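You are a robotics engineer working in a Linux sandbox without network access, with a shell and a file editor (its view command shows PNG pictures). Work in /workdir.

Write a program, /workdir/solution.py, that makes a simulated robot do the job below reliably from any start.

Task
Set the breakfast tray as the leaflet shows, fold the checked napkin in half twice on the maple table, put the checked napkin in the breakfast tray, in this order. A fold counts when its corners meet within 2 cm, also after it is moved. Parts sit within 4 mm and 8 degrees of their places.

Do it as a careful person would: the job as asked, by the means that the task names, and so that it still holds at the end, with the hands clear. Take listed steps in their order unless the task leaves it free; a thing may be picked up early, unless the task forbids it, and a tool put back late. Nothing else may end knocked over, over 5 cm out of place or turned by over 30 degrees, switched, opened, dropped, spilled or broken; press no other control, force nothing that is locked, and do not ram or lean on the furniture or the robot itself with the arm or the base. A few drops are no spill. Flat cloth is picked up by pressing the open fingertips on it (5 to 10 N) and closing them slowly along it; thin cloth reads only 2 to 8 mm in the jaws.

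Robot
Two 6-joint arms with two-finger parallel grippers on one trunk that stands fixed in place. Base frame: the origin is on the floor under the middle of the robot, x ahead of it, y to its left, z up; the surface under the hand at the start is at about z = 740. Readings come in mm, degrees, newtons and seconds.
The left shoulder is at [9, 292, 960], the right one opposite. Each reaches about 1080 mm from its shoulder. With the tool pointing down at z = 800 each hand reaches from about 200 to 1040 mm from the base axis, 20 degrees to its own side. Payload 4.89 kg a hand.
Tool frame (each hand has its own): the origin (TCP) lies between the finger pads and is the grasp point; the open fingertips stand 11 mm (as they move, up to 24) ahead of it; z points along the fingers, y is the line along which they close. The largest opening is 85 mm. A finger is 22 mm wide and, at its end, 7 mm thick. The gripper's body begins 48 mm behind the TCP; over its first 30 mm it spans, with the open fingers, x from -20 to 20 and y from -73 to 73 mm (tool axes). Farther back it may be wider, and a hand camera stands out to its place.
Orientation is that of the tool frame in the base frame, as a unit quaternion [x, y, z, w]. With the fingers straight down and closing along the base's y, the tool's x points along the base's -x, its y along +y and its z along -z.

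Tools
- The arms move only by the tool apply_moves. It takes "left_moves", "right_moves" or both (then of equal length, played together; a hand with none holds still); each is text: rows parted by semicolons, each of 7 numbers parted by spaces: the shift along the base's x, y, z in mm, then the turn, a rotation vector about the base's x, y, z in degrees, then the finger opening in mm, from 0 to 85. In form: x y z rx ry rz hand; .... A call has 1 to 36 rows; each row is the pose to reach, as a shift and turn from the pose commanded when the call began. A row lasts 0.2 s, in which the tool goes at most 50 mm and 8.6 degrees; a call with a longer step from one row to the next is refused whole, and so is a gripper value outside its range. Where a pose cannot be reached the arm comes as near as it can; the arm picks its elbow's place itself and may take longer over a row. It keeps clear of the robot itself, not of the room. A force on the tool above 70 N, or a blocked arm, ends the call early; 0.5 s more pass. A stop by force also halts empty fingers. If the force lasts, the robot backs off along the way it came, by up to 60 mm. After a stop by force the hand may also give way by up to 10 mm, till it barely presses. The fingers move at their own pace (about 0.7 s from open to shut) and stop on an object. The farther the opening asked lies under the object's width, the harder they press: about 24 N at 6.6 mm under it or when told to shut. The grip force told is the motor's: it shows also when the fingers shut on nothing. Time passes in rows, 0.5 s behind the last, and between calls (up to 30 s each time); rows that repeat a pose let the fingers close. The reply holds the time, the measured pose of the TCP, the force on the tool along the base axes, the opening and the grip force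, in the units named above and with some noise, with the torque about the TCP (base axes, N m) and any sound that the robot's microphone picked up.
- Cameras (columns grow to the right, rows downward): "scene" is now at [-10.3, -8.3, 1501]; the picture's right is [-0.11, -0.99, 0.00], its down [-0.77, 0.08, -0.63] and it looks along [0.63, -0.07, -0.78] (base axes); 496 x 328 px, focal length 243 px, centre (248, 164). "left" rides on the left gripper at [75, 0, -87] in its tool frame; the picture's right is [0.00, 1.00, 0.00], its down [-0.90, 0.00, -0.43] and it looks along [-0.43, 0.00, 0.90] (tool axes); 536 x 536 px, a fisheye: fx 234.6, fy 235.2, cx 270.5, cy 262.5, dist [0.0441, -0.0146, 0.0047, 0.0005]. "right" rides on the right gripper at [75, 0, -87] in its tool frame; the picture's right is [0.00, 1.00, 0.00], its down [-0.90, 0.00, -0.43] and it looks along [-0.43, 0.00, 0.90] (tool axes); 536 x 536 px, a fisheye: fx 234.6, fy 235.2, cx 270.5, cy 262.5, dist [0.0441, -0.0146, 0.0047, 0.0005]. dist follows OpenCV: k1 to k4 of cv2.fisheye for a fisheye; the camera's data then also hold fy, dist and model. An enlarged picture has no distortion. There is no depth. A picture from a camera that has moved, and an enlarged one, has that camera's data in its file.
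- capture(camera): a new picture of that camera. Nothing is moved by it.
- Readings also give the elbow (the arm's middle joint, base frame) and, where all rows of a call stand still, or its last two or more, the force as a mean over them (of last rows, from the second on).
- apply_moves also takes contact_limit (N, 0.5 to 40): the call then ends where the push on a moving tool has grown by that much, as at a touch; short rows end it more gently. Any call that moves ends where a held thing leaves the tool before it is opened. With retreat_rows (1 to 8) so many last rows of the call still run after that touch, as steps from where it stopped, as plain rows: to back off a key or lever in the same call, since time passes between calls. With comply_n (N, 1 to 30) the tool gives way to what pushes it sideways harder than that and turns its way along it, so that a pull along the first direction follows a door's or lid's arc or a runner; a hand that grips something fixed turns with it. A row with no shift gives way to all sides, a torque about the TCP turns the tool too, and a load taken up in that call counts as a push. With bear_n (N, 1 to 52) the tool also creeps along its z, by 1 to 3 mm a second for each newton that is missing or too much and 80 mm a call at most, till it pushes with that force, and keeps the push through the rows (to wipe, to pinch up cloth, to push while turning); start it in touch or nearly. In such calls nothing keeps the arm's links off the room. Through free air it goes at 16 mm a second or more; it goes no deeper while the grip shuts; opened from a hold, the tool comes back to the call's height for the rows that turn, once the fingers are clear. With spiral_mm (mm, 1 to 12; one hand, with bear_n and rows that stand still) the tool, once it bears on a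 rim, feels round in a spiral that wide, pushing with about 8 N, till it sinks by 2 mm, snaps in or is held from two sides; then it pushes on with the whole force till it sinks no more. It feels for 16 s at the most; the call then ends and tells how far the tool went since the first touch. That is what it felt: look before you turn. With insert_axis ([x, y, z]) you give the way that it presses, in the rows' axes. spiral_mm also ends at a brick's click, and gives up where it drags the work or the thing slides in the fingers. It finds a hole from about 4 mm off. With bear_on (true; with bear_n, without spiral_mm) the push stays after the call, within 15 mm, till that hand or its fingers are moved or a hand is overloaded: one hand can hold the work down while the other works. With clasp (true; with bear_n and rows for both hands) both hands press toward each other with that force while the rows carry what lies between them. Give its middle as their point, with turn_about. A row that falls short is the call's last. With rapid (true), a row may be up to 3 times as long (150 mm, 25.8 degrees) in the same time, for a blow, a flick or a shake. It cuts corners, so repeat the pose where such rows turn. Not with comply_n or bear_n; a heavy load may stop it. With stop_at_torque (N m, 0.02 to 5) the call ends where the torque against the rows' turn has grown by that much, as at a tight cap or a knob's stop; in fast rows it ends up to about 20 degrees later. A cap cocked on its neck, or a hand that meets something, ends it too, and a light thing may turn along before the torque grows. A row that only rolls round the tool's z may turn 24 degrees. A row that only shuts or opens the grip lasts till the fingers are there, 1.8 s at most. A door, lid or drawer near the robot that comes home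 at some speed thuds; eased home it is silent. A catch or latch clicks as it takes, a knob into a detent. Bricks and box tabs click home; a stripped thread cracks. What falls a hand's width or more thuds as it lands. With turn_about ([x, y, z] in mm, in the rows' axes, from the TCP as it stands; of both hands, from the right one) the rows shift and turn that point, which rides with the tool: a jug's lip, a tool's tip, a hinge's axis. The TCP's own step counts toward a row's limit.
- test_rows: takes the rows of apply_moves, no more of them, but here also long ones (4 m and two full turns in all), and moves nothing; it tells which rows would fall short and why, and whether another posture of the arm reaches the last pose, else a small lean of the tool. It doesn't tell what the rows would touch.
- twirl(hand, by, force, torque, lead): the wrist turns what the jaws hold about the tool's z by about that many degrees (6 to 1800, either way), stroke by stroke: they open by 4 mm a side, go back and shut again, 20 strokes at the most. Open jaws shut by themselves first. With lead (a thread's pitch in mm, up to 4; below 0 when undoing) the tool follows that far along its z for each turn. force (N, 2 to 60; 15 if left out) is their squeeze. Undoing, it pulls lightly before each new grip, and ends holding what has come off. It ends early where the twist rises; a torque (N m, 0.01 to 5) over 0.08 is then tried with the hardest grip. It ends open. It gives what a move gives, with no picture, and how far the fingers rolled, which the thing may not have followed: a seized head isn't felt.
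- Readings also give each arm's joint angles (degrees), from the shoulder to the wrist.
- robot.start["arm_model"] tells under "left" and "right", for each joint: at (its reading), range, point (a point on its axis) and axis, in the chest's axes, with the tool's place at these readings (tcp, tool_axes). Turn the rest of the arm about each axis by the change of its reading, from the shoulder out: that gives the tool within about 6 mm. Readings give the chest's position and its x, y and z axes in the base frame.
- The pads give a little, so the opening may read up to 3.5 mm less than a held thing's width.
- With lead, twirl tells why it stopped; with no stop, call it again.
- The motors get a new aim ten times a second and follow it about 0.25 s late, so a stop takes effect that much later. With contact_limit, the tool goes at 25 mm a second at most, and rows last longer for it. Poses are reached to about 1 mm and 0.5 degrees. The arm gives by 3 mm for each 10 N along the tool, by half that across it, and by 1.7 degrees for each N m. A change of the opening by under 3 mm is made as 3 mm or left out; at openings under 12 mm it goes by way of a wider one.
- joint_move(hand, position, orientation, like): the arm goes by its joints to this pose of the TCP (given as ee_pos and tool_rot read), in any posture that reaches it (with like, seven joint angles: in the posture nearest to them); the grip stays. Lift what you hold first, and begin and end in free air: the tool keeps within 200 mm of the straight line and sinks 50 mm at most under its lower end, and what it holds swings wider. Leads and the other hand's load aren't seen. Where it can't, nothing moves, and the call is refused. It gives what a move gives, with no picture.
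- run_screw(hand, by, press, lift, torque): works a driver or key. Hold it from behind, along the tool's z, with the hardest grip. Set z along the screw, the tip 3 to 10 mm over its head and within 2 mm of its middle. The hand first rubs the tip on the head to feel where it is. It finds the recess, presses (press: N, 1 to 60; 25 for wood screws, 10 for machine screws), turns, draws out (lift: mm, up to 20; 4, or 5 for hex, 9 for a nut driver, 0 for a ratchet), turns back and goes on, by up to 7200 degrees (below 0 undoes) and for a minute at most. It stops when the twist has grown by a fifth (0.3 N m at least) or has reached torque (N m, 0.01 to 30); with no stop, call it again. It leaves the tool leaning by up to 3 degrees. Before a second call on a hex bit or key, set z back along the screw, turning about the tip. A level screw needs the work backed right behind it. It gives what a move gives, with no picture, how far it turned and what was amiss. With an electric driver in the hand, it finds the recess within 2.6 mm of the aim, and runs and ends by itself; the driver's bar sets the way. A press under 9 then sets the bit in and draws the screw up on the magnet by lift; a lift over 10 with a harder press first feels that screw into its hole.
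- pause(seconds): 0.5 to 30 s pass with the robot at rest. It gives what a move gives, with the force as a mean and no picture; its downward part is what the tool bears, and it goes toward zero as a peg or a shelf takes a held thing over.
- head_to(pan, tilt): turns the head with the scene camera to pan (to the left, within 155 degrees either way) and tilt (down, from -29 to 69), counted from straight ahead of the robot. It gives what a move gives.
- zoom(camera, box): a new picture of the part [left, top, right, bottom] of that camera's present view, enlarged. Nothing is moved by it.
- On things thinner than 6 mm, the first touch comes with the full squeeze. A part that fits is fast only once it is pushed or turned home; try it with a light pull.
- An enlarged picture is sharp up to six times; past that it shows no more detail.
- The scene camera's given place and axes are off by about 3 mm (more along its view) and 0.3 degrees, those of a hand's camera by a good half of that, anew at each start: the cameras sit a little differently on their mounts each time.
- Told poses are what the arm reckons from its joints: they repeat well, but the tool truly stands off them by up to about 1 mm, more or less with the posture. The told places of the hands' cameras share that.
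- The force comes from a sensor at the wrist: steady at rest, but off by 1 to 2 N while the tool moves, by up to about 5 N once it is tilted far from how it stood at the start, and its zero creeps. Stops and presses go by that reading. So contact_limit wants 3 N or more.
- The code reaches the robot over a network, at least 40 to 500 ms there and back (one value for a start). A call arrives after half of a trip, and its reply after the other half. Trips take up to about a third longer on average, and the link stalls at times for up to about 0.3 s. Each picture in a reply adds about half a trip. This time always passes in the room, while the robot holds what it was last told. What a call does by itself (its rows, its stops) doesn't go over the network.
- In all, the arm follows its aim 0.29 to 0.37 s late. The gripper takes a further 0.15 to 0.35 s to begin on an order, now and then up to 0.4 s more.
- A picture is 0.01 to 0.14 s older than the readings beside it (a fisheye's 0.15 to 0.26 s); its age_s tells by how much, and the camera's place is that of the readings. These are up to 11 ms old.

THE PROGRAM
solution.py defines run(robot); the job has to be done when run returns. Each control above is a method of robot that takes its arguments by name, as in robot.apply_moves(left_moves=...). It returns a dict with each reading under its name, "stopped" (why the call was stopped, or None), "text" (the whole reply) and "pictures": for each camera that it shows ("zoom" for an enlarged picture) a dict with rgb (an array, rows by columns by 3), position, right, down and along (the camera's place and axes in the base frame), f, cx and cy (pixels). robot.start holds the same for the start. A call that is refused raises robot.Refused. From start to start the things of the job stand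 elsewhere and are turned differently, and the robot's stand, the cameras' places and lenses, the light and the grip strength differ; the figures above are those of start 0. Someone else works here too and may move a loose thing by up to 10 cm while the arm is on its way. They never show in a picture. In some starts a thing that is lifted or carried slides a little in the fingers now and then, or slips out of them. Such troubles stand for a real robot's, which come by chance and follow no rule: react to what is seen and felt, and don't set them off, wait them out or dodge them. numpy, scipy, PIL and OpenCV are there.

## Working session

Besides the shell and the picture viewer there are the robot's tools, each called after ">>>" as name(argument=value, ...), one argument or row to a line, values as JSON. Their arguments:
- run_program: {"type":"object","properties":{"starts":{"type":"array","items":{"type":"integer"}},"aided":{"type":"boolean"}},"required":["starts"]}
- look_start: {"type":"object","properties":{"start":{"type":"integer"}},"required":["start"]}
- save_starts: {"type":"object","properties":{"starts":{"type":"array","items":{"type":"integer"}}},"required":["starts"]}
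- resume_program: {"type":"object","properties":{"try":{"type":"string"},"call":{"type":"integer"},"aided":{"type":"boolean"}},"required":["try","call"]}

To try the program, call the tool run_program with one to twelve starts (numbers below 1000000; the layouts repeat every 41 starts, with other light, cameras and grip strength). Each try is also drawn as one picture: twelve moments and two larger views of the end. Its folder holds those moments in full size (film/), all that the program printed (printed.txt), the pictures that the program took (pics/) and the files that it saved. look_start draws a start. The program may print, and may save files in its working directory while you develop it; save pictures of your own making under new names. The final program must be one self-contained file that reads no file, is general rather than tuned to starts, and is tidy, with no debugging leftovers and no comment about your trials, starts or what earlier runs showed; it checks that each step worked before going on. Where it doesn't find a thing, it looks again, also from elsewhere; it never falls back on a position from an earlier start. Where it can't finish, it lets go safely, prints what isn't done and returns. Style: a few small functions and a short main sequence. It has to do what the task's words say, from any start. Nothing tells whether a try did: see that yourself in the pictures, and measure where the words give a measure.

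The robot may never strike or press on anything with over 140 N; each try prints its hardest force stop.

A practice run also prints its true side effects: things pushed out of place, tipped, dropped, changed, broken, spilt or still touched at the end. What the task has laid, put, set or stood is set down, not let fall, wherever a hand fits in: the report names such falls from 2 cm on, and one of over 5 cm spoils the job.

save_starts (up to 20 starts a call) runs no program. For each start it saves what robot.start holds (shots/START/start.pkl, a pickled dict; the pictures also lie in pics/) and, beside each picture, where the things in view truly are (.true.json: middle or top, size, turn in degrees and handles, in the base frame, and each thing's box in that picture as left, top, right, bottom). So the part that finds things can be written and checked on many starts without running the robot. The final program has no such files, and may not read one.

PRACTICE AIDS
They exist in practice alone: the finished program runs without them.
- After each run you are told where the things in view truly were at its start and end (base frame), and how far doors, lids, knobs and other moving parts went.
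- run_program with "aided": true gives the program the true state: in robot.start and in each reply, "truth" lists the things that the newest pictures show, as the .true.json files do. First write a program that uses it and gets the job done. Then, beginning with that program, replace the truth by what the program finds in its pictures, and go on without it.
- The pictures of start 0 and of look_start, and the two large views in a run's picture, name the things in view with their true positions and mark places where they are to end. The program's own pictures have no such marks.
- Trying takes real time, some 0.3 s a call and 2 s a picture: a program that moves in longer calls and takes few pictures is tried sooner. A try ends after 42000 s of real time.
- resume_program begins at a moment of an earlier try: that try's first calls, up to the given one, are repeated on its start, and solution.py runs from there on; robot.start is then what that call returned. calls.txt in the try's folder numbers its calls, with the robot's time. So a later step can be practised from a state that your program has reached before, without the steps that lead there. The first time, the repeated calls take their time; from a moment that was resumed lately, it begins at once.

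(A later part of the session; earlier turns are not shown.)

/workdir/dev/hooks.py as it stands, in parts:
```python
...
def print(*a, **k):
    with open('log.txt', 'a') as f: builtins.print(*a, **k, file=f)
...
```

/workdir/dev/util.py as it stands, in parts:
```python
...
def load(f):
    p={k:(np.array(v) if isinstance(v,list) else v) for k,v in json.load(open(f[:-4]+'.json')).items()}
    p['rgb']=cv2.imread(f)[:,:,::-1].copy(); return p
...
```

View /workdir/view/b.png

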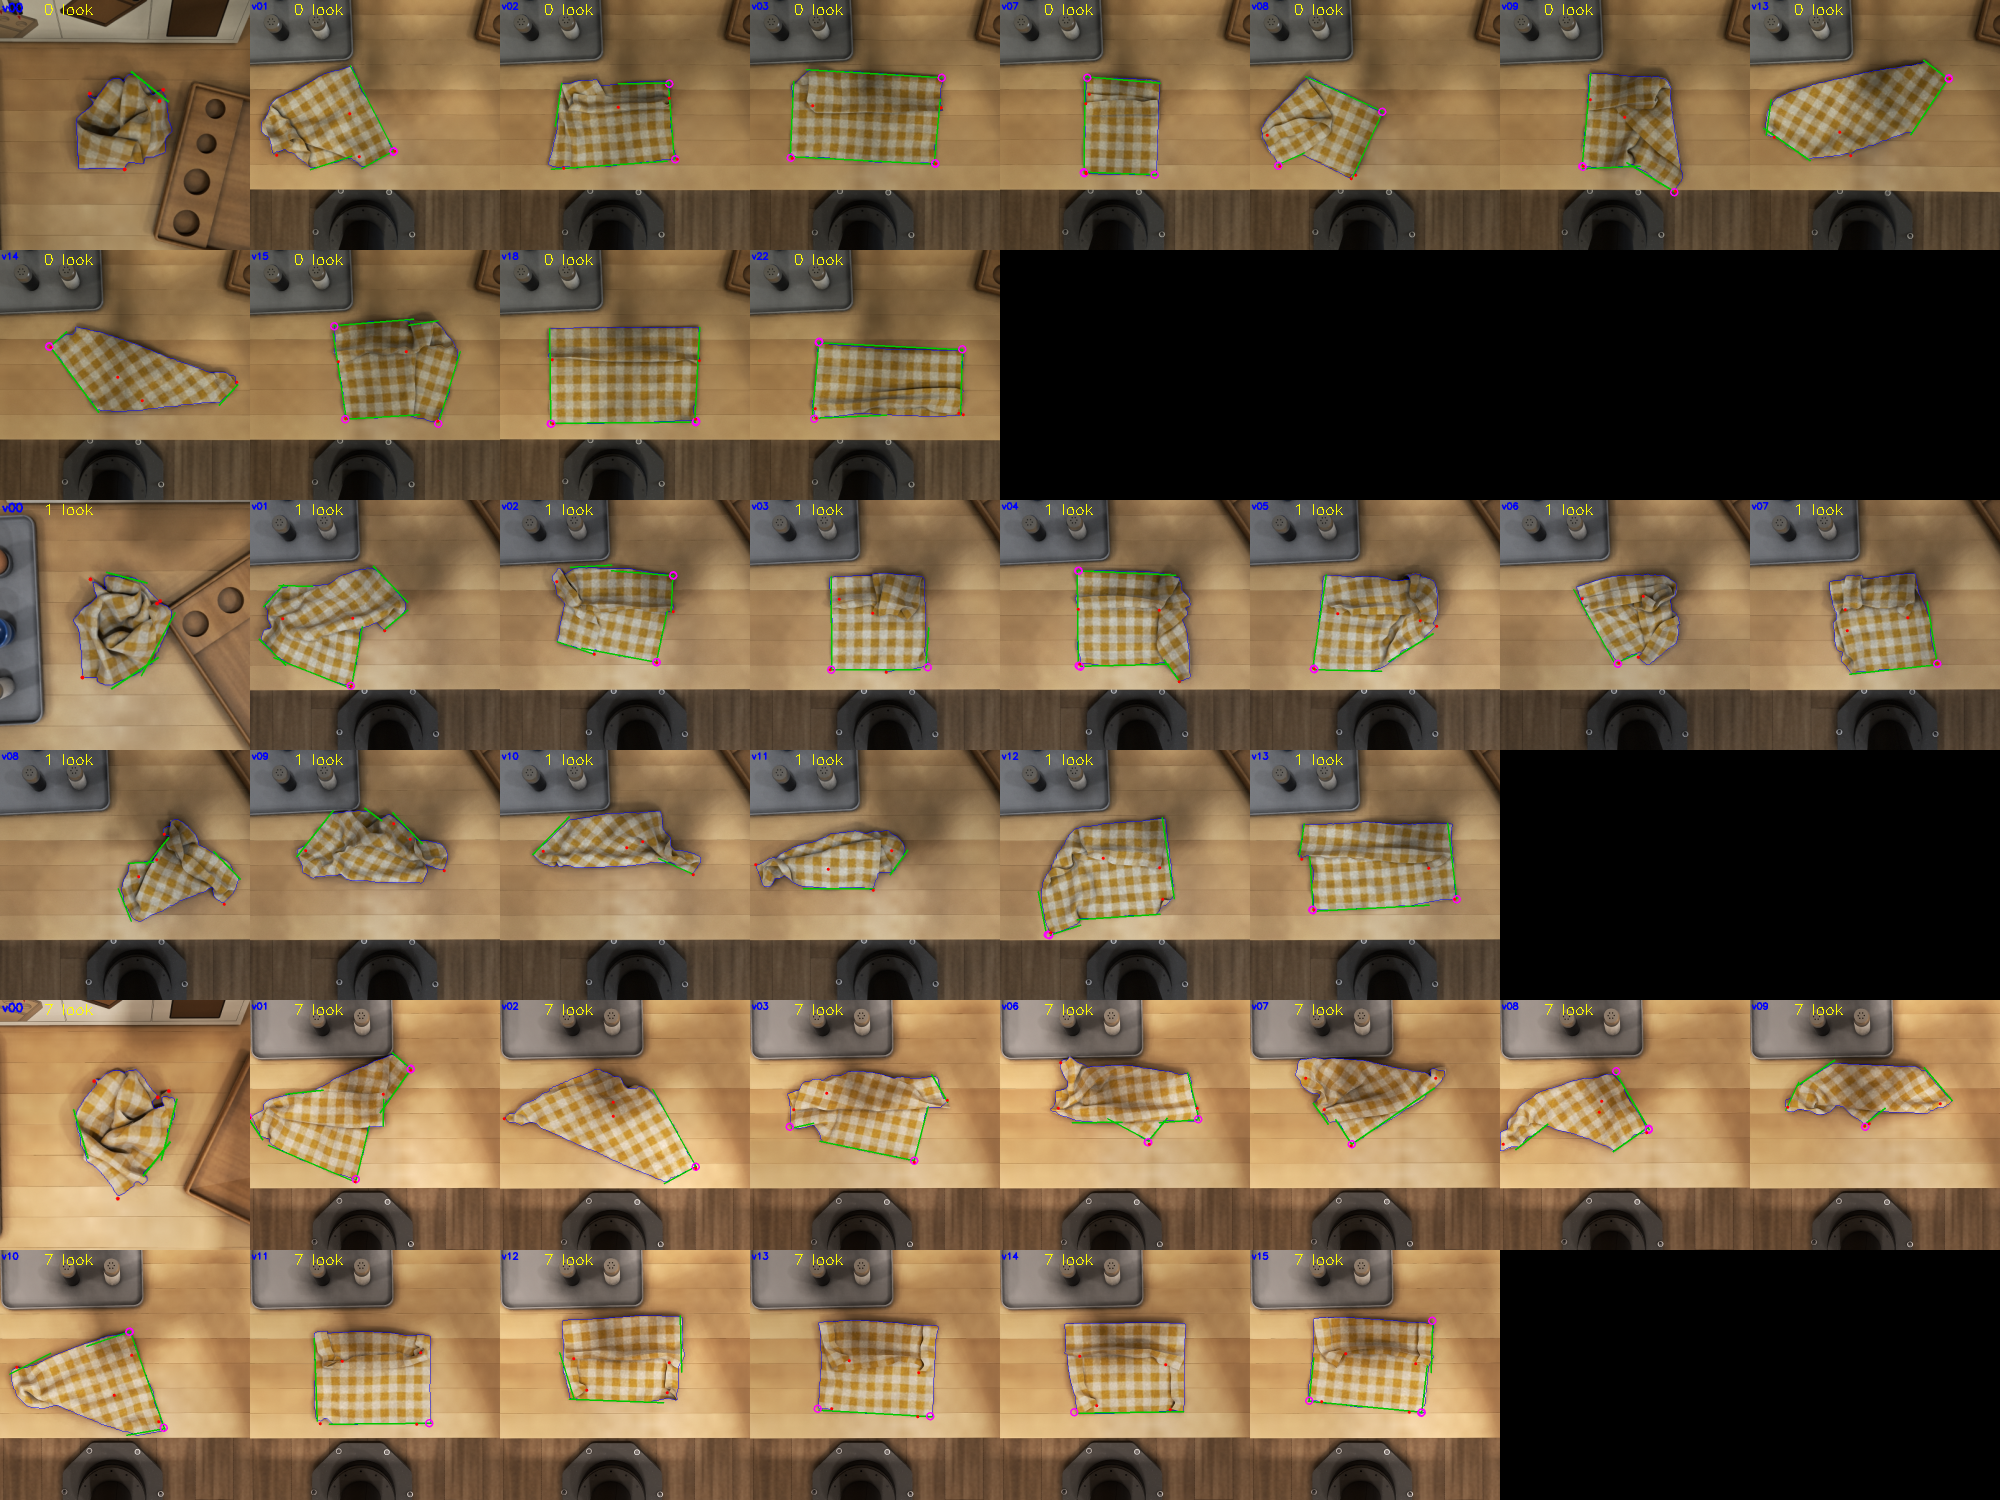

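View /workdir/view/a.png

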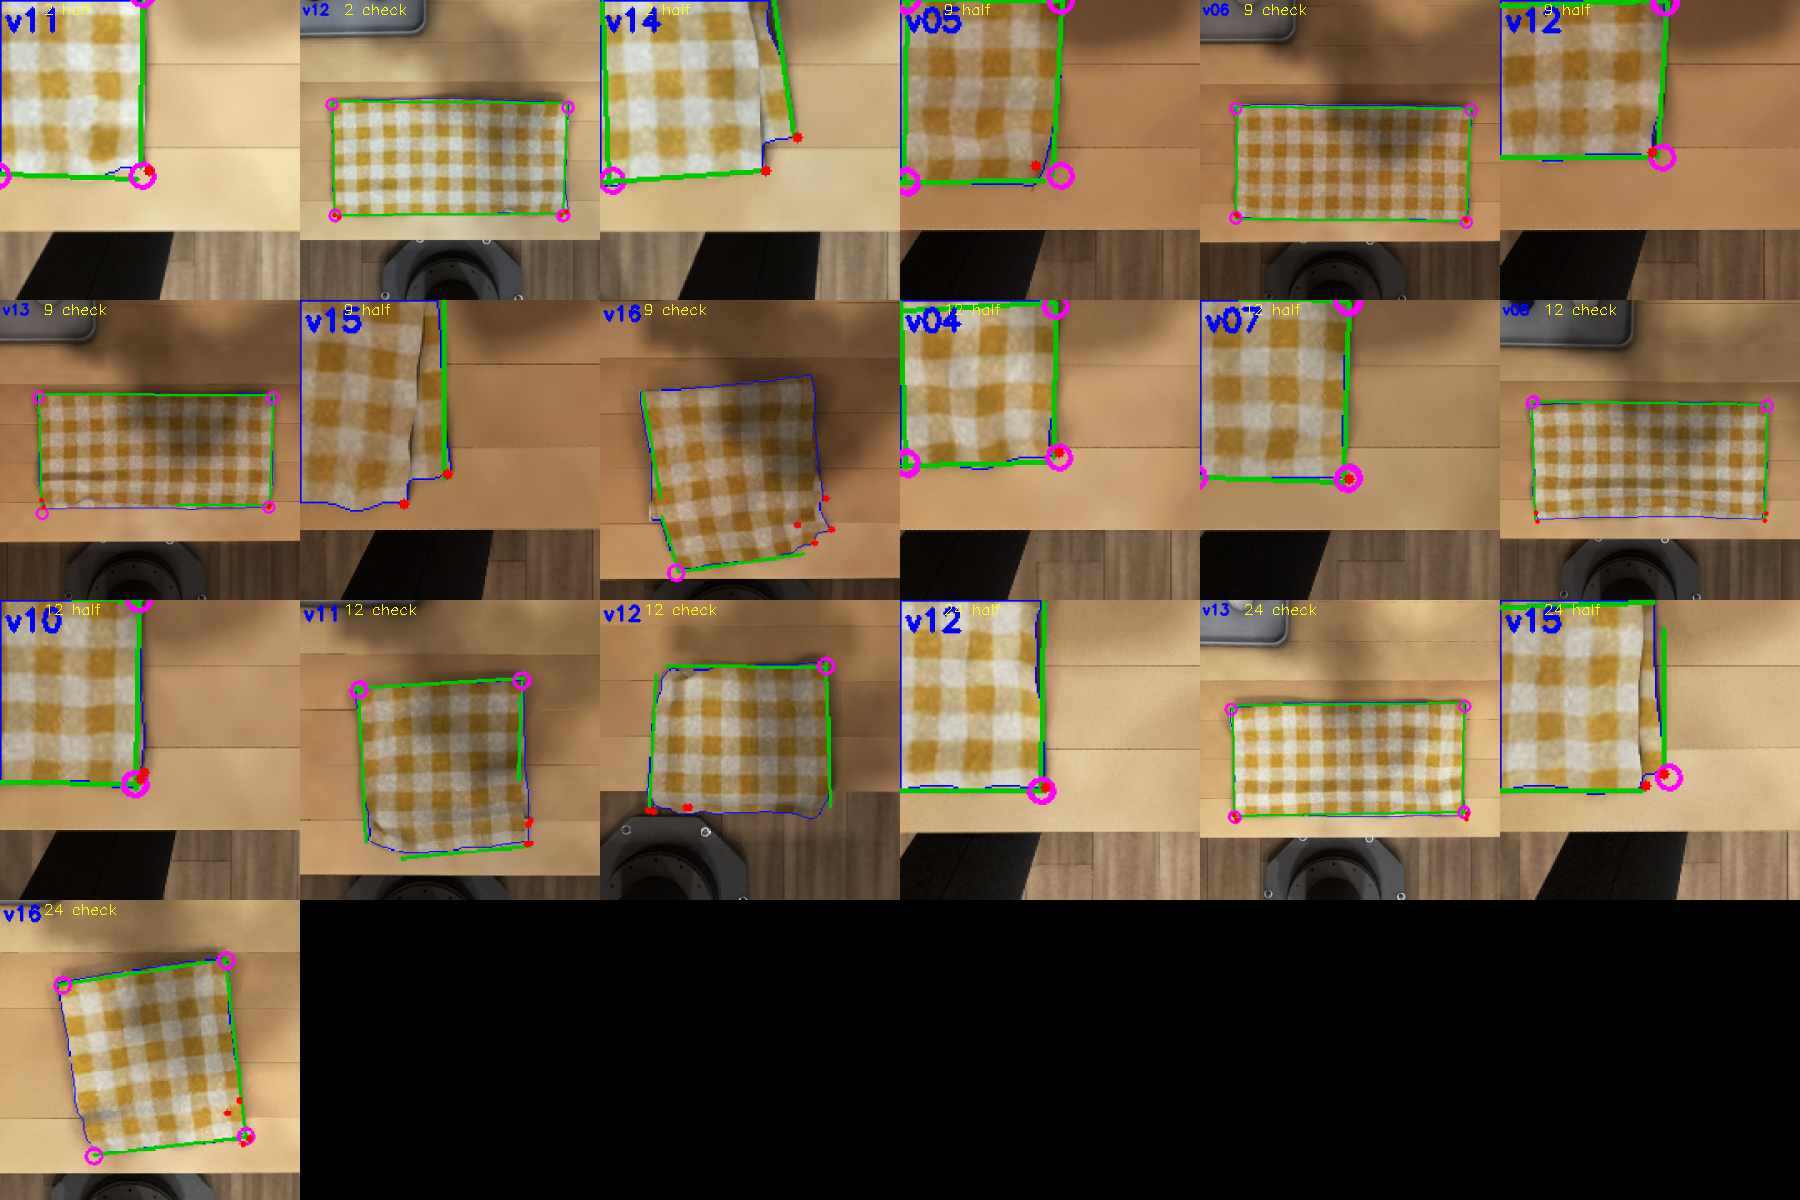

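```bash
cd /workdir; for d in runs/010_*; do echo "== $d"; sed -E 's/ call [0-9]+| real [0-9]+| top [0-9]+|np.float64//g; s/\[STOP call [0-9]+: stopped in row [0-9]+ (.{30})[^]]*\]/[STOP \1]/g; s/\[short:[^]]*\]/[short]/g' $d/log.txt | sed -E 's/(open [0-9.]+) \[[^]]*\]/\1/; s/, /,/g' | cut -c1-150 | grep -v '^$' | head -12; done
```

```text
== runs/010_start10
variant 1
heap v0 t 6 open 0.21 pinch [6.0] [1]
look v1 t 30 open 0.43 pinch [2.4,2.4] [0,1] hold 263 c2 turn -26/-26 w [2.4,2.4]
half v3 t 50 open 0.49 w [2.4,2.4] seen [[72.0,163.0],[45.0,-107.0]] true [[81.0,167.0,1.0],[44.0,-109.0,1.0],[208.0,139.0,91.0],[201.0,-148.0,97.0]]
half v5 t 57 open 0.49 w [2.4,2.4] seen [[76.0,165.0],[45.0,-104.0]] true [[86.0,171.0,1.0],[44.0,-106.0,1.0],[208.0,139.0,92.0],[200.0,-148.0,97.0]]
look v6 t 65 open 0.5 pinch [2.0,2.0] [1,1] hold 218 c1 turn -5/-5 w [2.0,2.0]
look v7 t 90 open 0.62 pinch [2.0,2.0] [1,0] hold 263 c2 turn 1/1 w [2.0,2.0]
half v9 t 110 open 0.61 w [2.0,2.0] seen [[26.0,143.0],[33.0,-142.0]] true [[33.0,-143.0,1.0],[29.0,146.0,2.0],[200.0,-148.0,90.0],[201.0,146.0,91.0]]
fold1 v10 t 122 open 0.52 box [296,147,296,147] stray 5 [[19.0,147.0,1.0],[23.0,-141.0,1.0],[35.0,-148.0,1.0],[28.0,146.0,2.0]] pinch [4.8,4.1] [1,1] 
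half v12 t 142 open 0.31 w [2.4,3.6] seen [[27.0,68.0],[32.0,-74.0]] true [[38.0,-75.0,2.0],[34.0,-71.0,4.0],[197.0,-76.0,93.0],[197.0,-66.0,94.0]]
fold2 v13 t 154 open 0.26 box [148,149,148,149] stray 3 carry spine pinch [1.5] [0]
moved v14 t 179 open 0.29 box [147,163,147,163] stray 9
== runs/010_start14
variant 0
heap v0 t 6 open 0.21 pinch [3.2] [1]
look v1 t 29 open 0.4 pinch [2.1,4.8] [1,1] [STOP: stopped in row 4 (right hand): the held thing left the tool; the comma] hold 263 c2 turn 60/60 w [2
look v2 t 56 open 0.22 pinch [9.2] [0]
look v3 t 80 open 0.33 pinch [1.6] [1]
look v4 t 104 open 0.47 pinch [2.3,5.5] [1,0] hold 263 c2 turn -135/45 w [2.3,2.1]
look v5 t 131 open 0.53 pinch [2.1,2.1] [1,1] hold 263 c2 turn -7/-7 w [2.1,2.1]
half v7 t 151 open 0.59 w [2.1,2.1] seen [[43.0,146.0],[40.0,-142.0]] true [[41.0,147.0,1.0],[36.0,-141.0,2.0],[199.0,149.0,91.0],[199.0,-145.0,93.0]]
fold1 v8 t 163 open 0.51 box [291,144,291,144] stray 2 [[34.0,150.0,1.0],[40.0,-143.0,1.0],[41.0,-141.0,4.0],[43.0,152.0,2.0]] pinch [2.3,4.8] [1,1] h
half v10 t 185 open 0.31 w [2.3,4.4] seen [[30.0,66.0],[34.0,-80.0]] true [[31.0,-68.0,1.0],[39.0,-77.0,1.0],[199.0,-76.0,87.0],[199.0,-69.0,91.0]]
fold2 v11 t 198 open 0.26 box [149,147,149,147] stray 5 carry side pinch [6.0] [1]
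moved v12 t 224 open 0.33 box [203,141,203,141] stray 30
== runs/010_start15
variant 1
heap v0 t 6 open 0.26 pinch [2.3] [1]
look v1 t 30 open 0.51 pinch [3.5,2.0] [1,0] hold 152 c1 turn 54/54 w [3.2,2.0]
look v2 t 56 open 0.58 pinch [2.0,2.0] [0,0] hold 263 c2 turn -3/-3 w [2.0,2.0]
half v4 t 76 open 0.62 w [2.0,2.0] seen [[30.0,142.0],[30.0,-140.0]] true [[33.0,-142.0,1.0],[31.0,142.0,13.0],[198.0,-147.0,93.0],[199.0,140.0,93.0]]
half v6 t 83 open 0.62 w [2.0,2.0] seen [[32.0,144.0],[32.0,-140.0]] true [[34.0,-141.0,2.0],[33.0,144.0,13.0],[197.0,-147.0,93.0],[199.0,140.0,93.0]]
fold1 v7 t 95 open 0.51 box [292,146,292,146] stray 6 [[37.0,-145.0,1.0],[27.0,-142.0,2.0],[18.0,146.0,2.0],[30.0,142.0,3.0]] pinch [5.5,4.9] [1,1] ho
half v9 t 116 open 0.32 w [2.9,4.3] seen [[23.0,68.0],[30.0,-72.0]] true [[35.0,-72.0,1.0],[32.0,-69.0,1.0],[195.0,-75.0,91.0],[197.0,-64.0,93.0]]
fold2 v10 t 129 open 0.26 box [147,149,147,149] stray 3 carry corner pinch [5.2] [1]
moved v11 t 157 open 0.26 box [151,150,151,150] stray 16 carry side pinch [8.4] [1]
moved v12 t 184 open 0.25 box [144,148,144,148] stray 15 carry drag pinch [2.9] [1] [STOP: stopped in row 4 (right hand): the held thing left the tool
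moved v13 t 209 open 0.24
== runs/010_start19
variant 0
heap v0 t 5 open 0.23 pinch [3.1] [1]
look v1 t 29 open 0.4 pinch [0.0,2.4] [1,1] hold 126 c1 turn -21/-21 w [0.0,2.4]
look v2 t 51 open 0.27 pinch [6.0] [0] [STOP: stopped in row 4 (right hand): the held thing left the tool; the comma]
look v3 t 72 open 0.27 pinch [4.3] [0]
look v4 t 96 open 0.31 pinch [0.0] [1]
look v5 t 110 open 0.33 pinch [1.9] [0]
look v6 t 133 open 0.38 pinch [2.4,4.1] [0,1] hold 122 c0 turn -7/-7 w [2.4,2.4]
look v7 t 158 open 0.3 pinch [4.1] [1]
look v8 t 181 open 0.46 pinch [1.9,1.9] [0,0] hold 125 c1 turn 169/-11 w [1.9,1.9]
look v9 t 207 open 0.56 [short] pinch [1.9,4.1] [0,0] hold 263 c2 turn -102/78 w [1.9,1.7] [STOP: stopped in row 5 (right hand): the held thing left t
look v10 t 234 open 0.35
== runs/010_start2
variant 1
heap v0 t 6 open 0.21 pinch [8.4] [1]
look v1 t 31 open 0.22 pinch [2.0] [1]
look v2 t 55 open 0.53 pinch [7.2,1.6] [1,1] hold 145 c0 turn 158/-22 w [2.0,1.6]
look v3 t 82 open 0.57 pinch [2.0,2.0] [1,0] hold 263 c2 turn -8/-8 w [2.0,1.6]
half v5 t 101 open 0.5 w [2.0,1.6] seen [None,[18.0,-125.0]] true [[106.0,44.0,1.0],[41.0,-122.0,29.0],[204.0,-142.0,94.0],[191.0,99.0,110.0]]
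half v7 t 109 open 0.5 w [2.0,1.6] seen [None,[21.0,-129.0]] true [[106.0,45.0,1.0],[43.0,-122.0,29.0],[204.0,-142.0,95.0],[190.0,101.0,109.0]]
look v8 t 118 open 0.51 [short] pinch [2.0,4.0] [0,1] hold 113 c0 turn 90/-90 w [2.0,2.0]
look v9 t 148 open 0.37 pinch [2.0,7.2] [2,0] [STOP: stopped in row 5 (right hand): the held thing left the tool; the comma] hold 150 c1 turn 85/85 w 
look v10 t 174 open 0.17 pinch [1.6] [1]
look v11 t 198 open 0.31 pinch [1.6] [1]
look v12 t 223 open 0.48
== runs/010_start21
variant 0
heap v0 t 6 open 0.2 pinch [3.7] [1]
look v1 t 29 open 0.55 pinch [4.8,2.0] [1,1] [STOP: stopped in row 13 (right hand): the force on the tool passed its limit] [STOP: stopped in row 2 (r
look v2 t 57 open 0.24 pinch [3.7] [1]
look v3 t 80 open 0.45 pinch [1.7,2.7] [1,1] hold 122 c0 turn -153/27 w [1.7,2.4]
look v4 t 105 open 0.58 pinch [2.0,2.0] [1,0] hold 211 c1 turn -8/-8 w [2.0,2.0]
look v5 t 130 open 0.67 pinch [2.0,2.4] [1,0] hold 263 c2 turn -0/-0 w [2.0,2.4]
half v7 t 148 open 0.59 w [2.0,2.4] seen [[37.0,137.0],[43.0,-155.0]] true [[36.0,136.0,2.0],[56.0,-146.0,9.0],[195.0,138.0,94.0],[200.0,-147.0,97.0]]
fold1 v8 t 160 open 0.46 box [296,132,296,132] stray 5 [[53.0,-140.0,8.0],[58.0,-152.0,12.0],[48.0,141.0,3.0],[65.0,114.0,2.0]] pinch [1.7,4.8] [0,0] 
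half v10 t 182 open 0.31 w [1.7,4.8] seen [[18.0,82.0],[22.0,-61.0]] true [[18.0,-62.0,1.0],[17.0,-48.0,2.0],[191.0,-63.0,95.0],[205.0,-40.0,112.0]]
fold2 v11 t 193 open 0.24 box [139,149,139,149] stray 9 carry corner pinch [3.7] [1]
moved v12 t 219 open 0.32 box [159,144,159,144] stray 57
== runs/010_start24
variant 0
heap v0 t 6 open 0.21 pinch [8.1] [1]
look v1 t 33 open 0.56 pinch [3.1,2.5] [0,1] [STOP: stopped in row 12 (right hand): the held thing left the tool; the comm] hold 263 c2 turn 127/-53 w
look v2 t 62 open 0.29 pinch [1.9] [1]
look v3 t 89 open 0.43 pinch [8.4] [0] [STOP: stopped in row 3 (right hand): the held thing left the tool; the comma]
look v4 t 114 open 0.44 pinch [4.7] [1]
look v5 t 140 open 0.54 pinch [1.9,1.9] [1,0] hold 118 c1 turn 143/-37 w [1.9,1.9]
look v6 t 169 open 0.5 [short] pinch [3.1,1.9] [1,1] hold 155 c1 turn 96/-84 w [1.9,1.9]
look v7 t 200 open 0.66 [short] pinch [3.1,1.9] [1,1] hold 150 c0 turn 99/-81 w [3.1,1.9]
look v8 t 229 open 0.52
== runs/010_start28
variant 0
heap v0 t 7 open 0.22 pinch [5.9] [1]
look v1 t 36 open 0.34 pinch [1.9] [1]
look v2 t 65 open 0.61 pinch [1.9] [0]
look v3 t 95 open 0.45 pinch [1.9] [1]
look v4 t 124 open 0.64 pinch [1.9] [1]
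look v5 t 153 open 0.61 pinch [1.9] [1]
look v6 t 183 open 0.67 pinch [1.9] [1]
look v7 t 214 open 0.62 pinch [4.7,1.9] [1,1] hold 138 c0 turn 52/52 w [1.6,1.9]
look v8 t 247 open 0.63
== runs/010_start31
variant 1
heap v0 t 7 open 0.24 pinch [2.5] [1]
look v1 t 35 open 0.66 pinch [2.0,2.0] [1,1] hold 229 c1 turn 60/60 w [2.0,2.0]
look v2 t 69 open 0.69 pinch [2.0,2.0] [1,0] hold 263 c2 turn 0/0 w [2.0,2.0]
half v4 t 92 open 0.59 w [2.0,2.0] seen [[38.0,147.0],[32.0,-142.0]] true [[36.0,-145.0,1.0],[35.0,149.0,1.0],[203.0,142.0,90.0],[196.0,-149.0,94.0]]
fold1 v5 t 107 open 0.52 box [298,148,298,148] stray 5 [[35.0,-146.0,1.0],[27.0,-145.0,1.0],[19.0,147.0,1.0],[35.0,145.0,2.0]] pinch [1.7,6.4] [1,1] h
half v7 t 132 open 0.3 w [1.7,2.0] seen [[50.0,81.0],[39.0,-56.0]] true [[46.0,-56.0,1.0],[43.0,-58.0,1.0],[192.0,-63.0,105.0],[205.0,-77.0,106.0]]
fold2 v8 t 147 open 0.27 box [151,149,151,149] stray 3 carry side pinch [3.9] [1]
moved v9 t 180 open 0.25 box [149,149,149,149] stray 9 carry drag pinch [2.5] [1]
moved v10 t 209 open 0.46 box [254,146,254,146] stray 32
== runs/010_start4
== runs/010_start5
variant 0
heap v0 t 7 open 0.22 pinch [1.9] [1]
look v1 t 34 open 0.45 pinch [1.9,1.9] [1,1] hold 141 c1 turn -20/-20 w [1.9,1.9]
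look v2 t 64 open 0.52 pinch [1.9,1.9] [1,0] hold 263 c2 turn 6/6 w [1.9,1.9]
half v4 t 88 open 0.62 w [1.9,1.9] seen [[28.0,135.0],[36.0,-152.0]] true [[29.0,135.0,1.0],[36.0,-153.0,1.0],[197.0,-147.0,91.0],[200.0,149.0,91.0]]
fold1 v5 t 102 open 0.5 box [293,145,293,145] stray 5 [[27.0,139.0,2.0],[35.0,-153.0,2.0],[33.0,-154.0,1.0],[28.0,137.0,1.0]] pinch [4.8,1.9] [0,1] ho
half v7 t 125 open 0.37 w [2.2,1.9] seen [[18.0,98.0],[42.0,-80.0]] true [[40.0,-81.0,1.0],[-1.0,-11.0,1.0],[168.0,76.0,26.0],[193.0,-74.0,98.0]]
half v9 t 134 open 0.37 w [2.2,1.9] seen [[23.0,100.0],[46.0,-79.0]] true [[43.0,-80.0,1.0],[2.0,-10.0,1.0],[172.0,77.0,25.0],[192.0,-74.0,99.0]]
failed2 v10 t 143 open 0.4
== runs/010_start7
variant 0
heap v0 t 6 open 0.25 pinch [2.3] [1]
look v1 t 30 open 0.45 pinch [2.1,2.1] [1,1] hold 116 c0 turn -8/-8 w [1.6,2.1]
look v2 t 55 open 0.54 pinch [2.1,2.1] [1,1] hold 136 c1 turn 13/13 w [2.1,2.1]
look v3 t 80 open 0.55 [short] pinch [2.1,2.1] [1,1] hold 149 c1 turn 100/-80 w [2.1,2.1]
look v4 t 108 open 0.47 [short] [short] [short] pinch [2.3,2.1] [1,0] hold 165 c1 turn 92/-88 w [2.3,2.1]
look v5 t 135 open 0.53 pinch [2.1,2.1] [0,0] hold 263 c2 turn 4/4 w [2.1,2.1]
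half v7 t 153 open 0.59 w [2.1,2.1] seen [[40.0,144.0],[36.0,-136.0]] true [[40.0,-139.0,1.0],[44.0,146.0,15.0],[199.0,146.0,91.0],[195.0,-146.0,94.0]
half v9 t 161 open 0.58 w [2.1,2.1] seen [[38.0,144.0],[36.0,-136.0]] true [[40.0,-139.0,1.0],[44.0,147.0,15.0],[199.0,147.0,91.0],[194.0,-147.0,94.0]
look v10 t 168 open 0.62 pinch [2.1,2.1] [1,0] hold 263 c2 turn -1/-1 w [2.1,2.1]
half v12 t 186 open 0.61 w [2.1,2.1] seen [[28.0,143.0],[30.0,-145.0]] true [[25.0,142.0,1.0],[31.0,-149.0,6.0],[203.0,-147.0,91.0],[197.0,148.0,96.0]
fold1 v13 t 198 open 0.51 box [296,144,296,144] stray 3 [[26.0,-149.0,3.0],[27.0,145.0,1.0],[32.0,147.0,2.0],[28.0,-147.0,4.0]] [short] [short] hold 1sed: can't read runs/010_start4/log.txt: No such file or directory
```

```bash
cd /workdir; cat runs/013_start5/log.txt; echo; cat dev/e9.py; grep -A3 "v11" runs/017_start12/log.txt | cut -c1-330; python - <<'E'
import pickle
L=pickle.load(open('runs/017_start12/log.pkl','rb')); print(L[-1]['N'])
E
```

```text
fold1 v0 call 8 t 106 real 990 open 0.5 top 16 [292, 2, 291, 2, 293, 290] box [293, 145] stray 5 z [2, 2, 1, 1] gather 42 keep 0 w 4.1 lifted w 3.7 down [26, 28, 20, 40, 20, 43]
fold2 v1 call 25 t 133 real 1270 open 0.28 top 21 [21, 19, 21, 54, 40, 33] box [163, 145] stray 17 z [1, 1, 5, 1] gather 46 keep 1 w 8.1 lifted w 2.2 down [23, 52, 7, 63, 56, 57]
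moved v2 call 42 t 160 real 1601 open 0.28 top 29 [24, 51, 8, 65, 57, 57] box [162, 155] stray 18 z [6, 6, 7, 6]
def corners(rig, xy):
    rig.zoom('scene', xy, 130); return np.array(TRUTH['checked napkin']['own_corners'])
def run(robot):
    rig = Rig(Spy(robot).resumed()); bench = true_bench(); lane = bench.lane
    C = corners(rig, lane); print('start', (C - [*lane, 740]).round(1).tolist())
    centre = np.array(TRUTH['checked napkin']['centre'][:2]); out = unit(C[:, :2].mean(0) - centre); yaw = easy_yaw('right', centre, bearing(out) + 90)
    for force, speed in ((10, 4), (7, 12), (3, 4), (20, 12), (10, 50)):
        spot = C[:, :2].mean(0) - 48 * out; ways = {'right': fingers_at(spot, 0, yaw)}
        rig.move(**raised(ways, 45, 14)); rig.move(**raised(ways, 12)); rig.move(contact_limit=3, **raised(ways, -12))
        n = max(1, int(14 / speed / 0.2)); here = rig.position('right')[:2]; C0 = corners(rig, lane)
        rig.move(bear_n=force, right=[pose(here)] * 4 + [pose(here + out * 14 * (k + 1) / n) for k in range(n)])
        f = rig.reply['right_ft_force']; went = rig.position('right') - [*here, 740]; C1 = corners(rig, lane)
        rig.move(right=pose(z=TOUCH + 45)); C = corners(rig, lane)
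        print(f'F {force} v {speed} force', f, 'went', went.round(1), 'along', ((C1 - C0)[:, :2] @ out).round(1), 'after', ((C - C0)[:, :2] @ out).round(1), 'z', (C1[:, 2] - 740).round(1), 'real', round(time.time() - T0))
    report(rig, 'end', lane + (100, 0), 130)
check v11 call 98 t 154 real 1498 open 0.26 top 19 [16, 4, 21, 3, 20, 17] box [147, 148] stray 7 [[-9, -1, 1], [7, 1, 1], [11, -1, 1], [-10, 2, 2]]
check v12 call 108 t 171 real 1663 open 0.26 top 21 [34, 4, 33, 6, 37, 30] box [159, 132] stray 9 [[-1, 19, -26], [2, -15, -26], [2, -18, -28], [-2, 14, -22]] STOWED False off [-351.  356.]
look v13 call 114 t 174 real 1678 open 0.26 top 21 [34, 4, 33, 6, 37, 30] SHAKE pinch [4.3] trail right
look v14 call 129 t 199 real 1961 open 0.29 top 27 [74, 49, 76, 12, 86, 70] pinch [0.3, 8.4] pinch [0.0] pinch [4.9] [STOP call 147: stopped in row 4 (left hand): the held thing left the tool; the comman] hold 92>92/92 c1 turn -32/-32 w [0.0, 2.4] trail right
{'name': 'checked napkin', 'centre': [459.0, -41.0, 747.0], 'corners': [[376.0, -150.0, 746.0], [574.0, -101.0, 742.0], [541.0, 40.0, 746.0], [324.0, 53.0, 744.0]], 'top_z': 777.0, 'own_corners': [[518.0, -139.0, 741.0], [400.0, -135.0, 753.0], [323.0, 34.0, 749.0], [499.0, -13.0, 749.0]], 'lies_open': 0.49}
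```

```bash
cd /workdir; for s in 9 12 24 2; do grep -B2 -A1 "FOLD 0\|115>115/115 c2 turn -90/-90 w \[2.4" runs/017_start$s/log.txt | sed -E 's/ real [0-9]+| top [0-9]+//g; s/, /,/g' | cut -c1-260; echo; done; cat runs/016_start14/log.txt | cut -c1-260; python - <<'E'
import pickle,numpy as np
for s in (10,14,15,31,21):
    L=pickle.load(open(f'runs/010_start{s}/log.pkl','rb'))
    for l in L:
        if l['tag'] in('fold1','fold2'):
            C=np.array(l['N']['own_corners']); print(s,l['tag'],l['call'],(C-[*C.mean(0)[:2],740]).round().astype(int).tolist())
E
```

```text
half v12 call 159 t 308 open 0.6 [173,290,186,280,343,330] seen [[43.0,134.0],[47.0,-154.0]] true [[48,-149,8],[198,-144,95],[201,146,94],[41,131,1]] FOLD 21.0
check v13 call 168 t 321 open 0.49 [3,289,9,285,288,286] box [295,145] stray 5 [[-3,-143,1],[-1,-144,3],[6,145,1],[-3,142,1]] pinch [4.3,3.2] hold 115>115/115 c2 turn -90/-90 w [4.1,1.7]
half v15 call 178 t 345 open 0.34 [32,196,18,218,212,200] seen [[3.0,69.0],[22.0,-75.0]] true [[17,-45,1],[35,-71,2],[206,-56,97],[210,-74,98]] FOLD 0
check v16 call 187 t 360 open 0.27 [35,41,19,31,23,28] box [150,158] stray 12 [[-1,18,1],[23,-8,1],[-17,2,1],[-5,-13,1]]

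half v7 call 70 t 110 open 0.63 [290,206,298,197,361,351] seen [[37.0,146.0],[33.0,-143.0]] true [[30,144,1],[32,-146,1],[210,-152,104],[205,146,91]] FOLD 21.0
check v8 call 79 t 121 open 0.52 [288,9,292,11,290,290] box [296,145] stray 4 [[-6,144,1],[-4,-144,1],[4,-146,3],[6,146,2]] pinch [1.9,5.1] hold 115>115/115 c2 turn -90/-90 w [1.9,4.9]
half v10 call 89 t 142 open 0.32 [190,5,189,8,187,192] seen [[32.0,74.0],[31.0,-70.0]] true [[202,-74,91],[32,-68,7],[36,-70,6],[203,-67,94]] FOLD 0
check v11 call 98 t 154 open 0.26 [16,4,21,3,20,17] box [147,148] stray 7 [[-9,-1,1],[7,1,1],[11,-1,1],[-10,2,2]]

half v12 call 188 t 337 open 0.65 [192,293,205,289,353,352] seen [[27.0,144.0],[29.0,-145.0]] true [[32,144,7],[204,145,92],[208,-148,98],[27,-145,1]] FOLD 21.0
check v13 call 197 t 350 open 0.5 [7,292,7,294,295,291] box [291,144] stray 5 [[2,148,4],[-4,145,6],[4,-147,3],[-3,-146,1]] pinch [3.1,4.7] hold 114>114/114 c2 turn -89/-89 w [2.8,4.3]
half v15 call 207 t 373 open 0.33 [10,189,13,193,189,194] seen [[18.0,59.0],[28.0,-82.0]] true [[201,-72,90],[197,-74,99],[35,-81,1],[28,-70,4]] FOLD 0
check v16 call 216 t 386 open 0.28 [8,35,16,31,39,31] box [148,161] stray 8 [[-18,-3,2],[-13,-9,3],[21,0,1],[10,11,1]]

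look v9 call 158 t 271 open 0.55 [140,283,134,265,332,276] pinch [2.0,2.0] hold 253>263/263 c2 turn -6/-6 w [2.0,2.0]
half v11 call 169 t 292 open 0.62 [189,287,192,284,349,338] seen [[32.0,140.0],[33.0,-142.0]] true [[37,-146,1],[203,-139,92],[200,148,94],[32,138,1]] FOLD 21.0
check v12 call 178 t 303 open 0.49 [8,287,7,288,294,281] box [296,145] stray 5 [[4,-147,2],[0,-140,2],[0,147,1],[-3,141,1]] pinch [2.4,2.0] pinch [3.2] hold 115>115/115 c2 turn -90/-90 w [2.4,2.8]
half v14 call 194 t 336 open 0.32 [28,173,2,187,187,173] seen [[21.0,34.0],[35.0,-97.0]] true [[37,-83,2],[57,-102,1],[199,-73,95],[200,-74,94]]


fold2 v0 call 8 t 200 real 22 open 0.26 top 18 [17, 12, 9, 10, 14, 17] box [149, 147] stray 5 z [8, 1, 1, 9]
turned v1 call 18 t 214 real 111 open 0.27 top 17 [17, 12, 9, 11, 15, 17] box [148, 149] stray 5 z [8, 1, 1, 9]
slid v2 call 28 t 226 real 201 open 0.26 top 16 [17, 14, 25, 7, 22, 21] box [149, 149] stray 5 z [13, 1, -9, 15] rel [[-23.0, -193.0, 13.0], [-19.0, -181.0, 1.0], [-25.0, -189.0, -9.0], [-30.0, -193.0, 15.0]] [short: right : row 4 (row 4: the arm would meet th
moved v3 call 50 t 255 real 454 open 0.27 top 25 [24, 12, 22, 3, 20, 24] box [147, 158] stray 10 z [7, 10, 15, 6]
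10 fold1 80 [[-7, 146, 1], [-3, -142, 1], [9, -149, 1], [2, 145, 2]]
10 fold2 102 [[22, 0, 2], [-12, 1, 3], [-8, -3, 1], [-2, 3, 3]]
14 fold1 99 [[-6, 146, 1], [0, -148, 1], [2, -146, 4], [4, 148, 2]]
14 fold2 121 [[6, 5, 8], [-9, 4, 1], [-1, -5, 1], [3, -5, 9]]
15 fold1 62 [[9, -145, 1], [-1, -142, 2], [-10, 146, 2], [2, 142, 3]]
15 fold2 84 [[-8, -1, 1], [-11, 1, 1], [21, -3, 2], [-1, 4, 3]]
31 fold1 57 [[6, -146, 1], [-2, -145, 1], [-10, 147, 1], [6, 145, 2]]
31 fold2 79 [[-7, 1, 1], [-10, -1, 1], [11, -6, 2], [5, 7, 3]]
21 fold1 102 [[-3, -131, 8], [2, -143, 12], [-8, 150, 3], [9, 123, 2]]
21 fold2 124 [[2, -16, 1], [-8, 3, 1], [-10, -6, 1], [16, 18, 9]]
```

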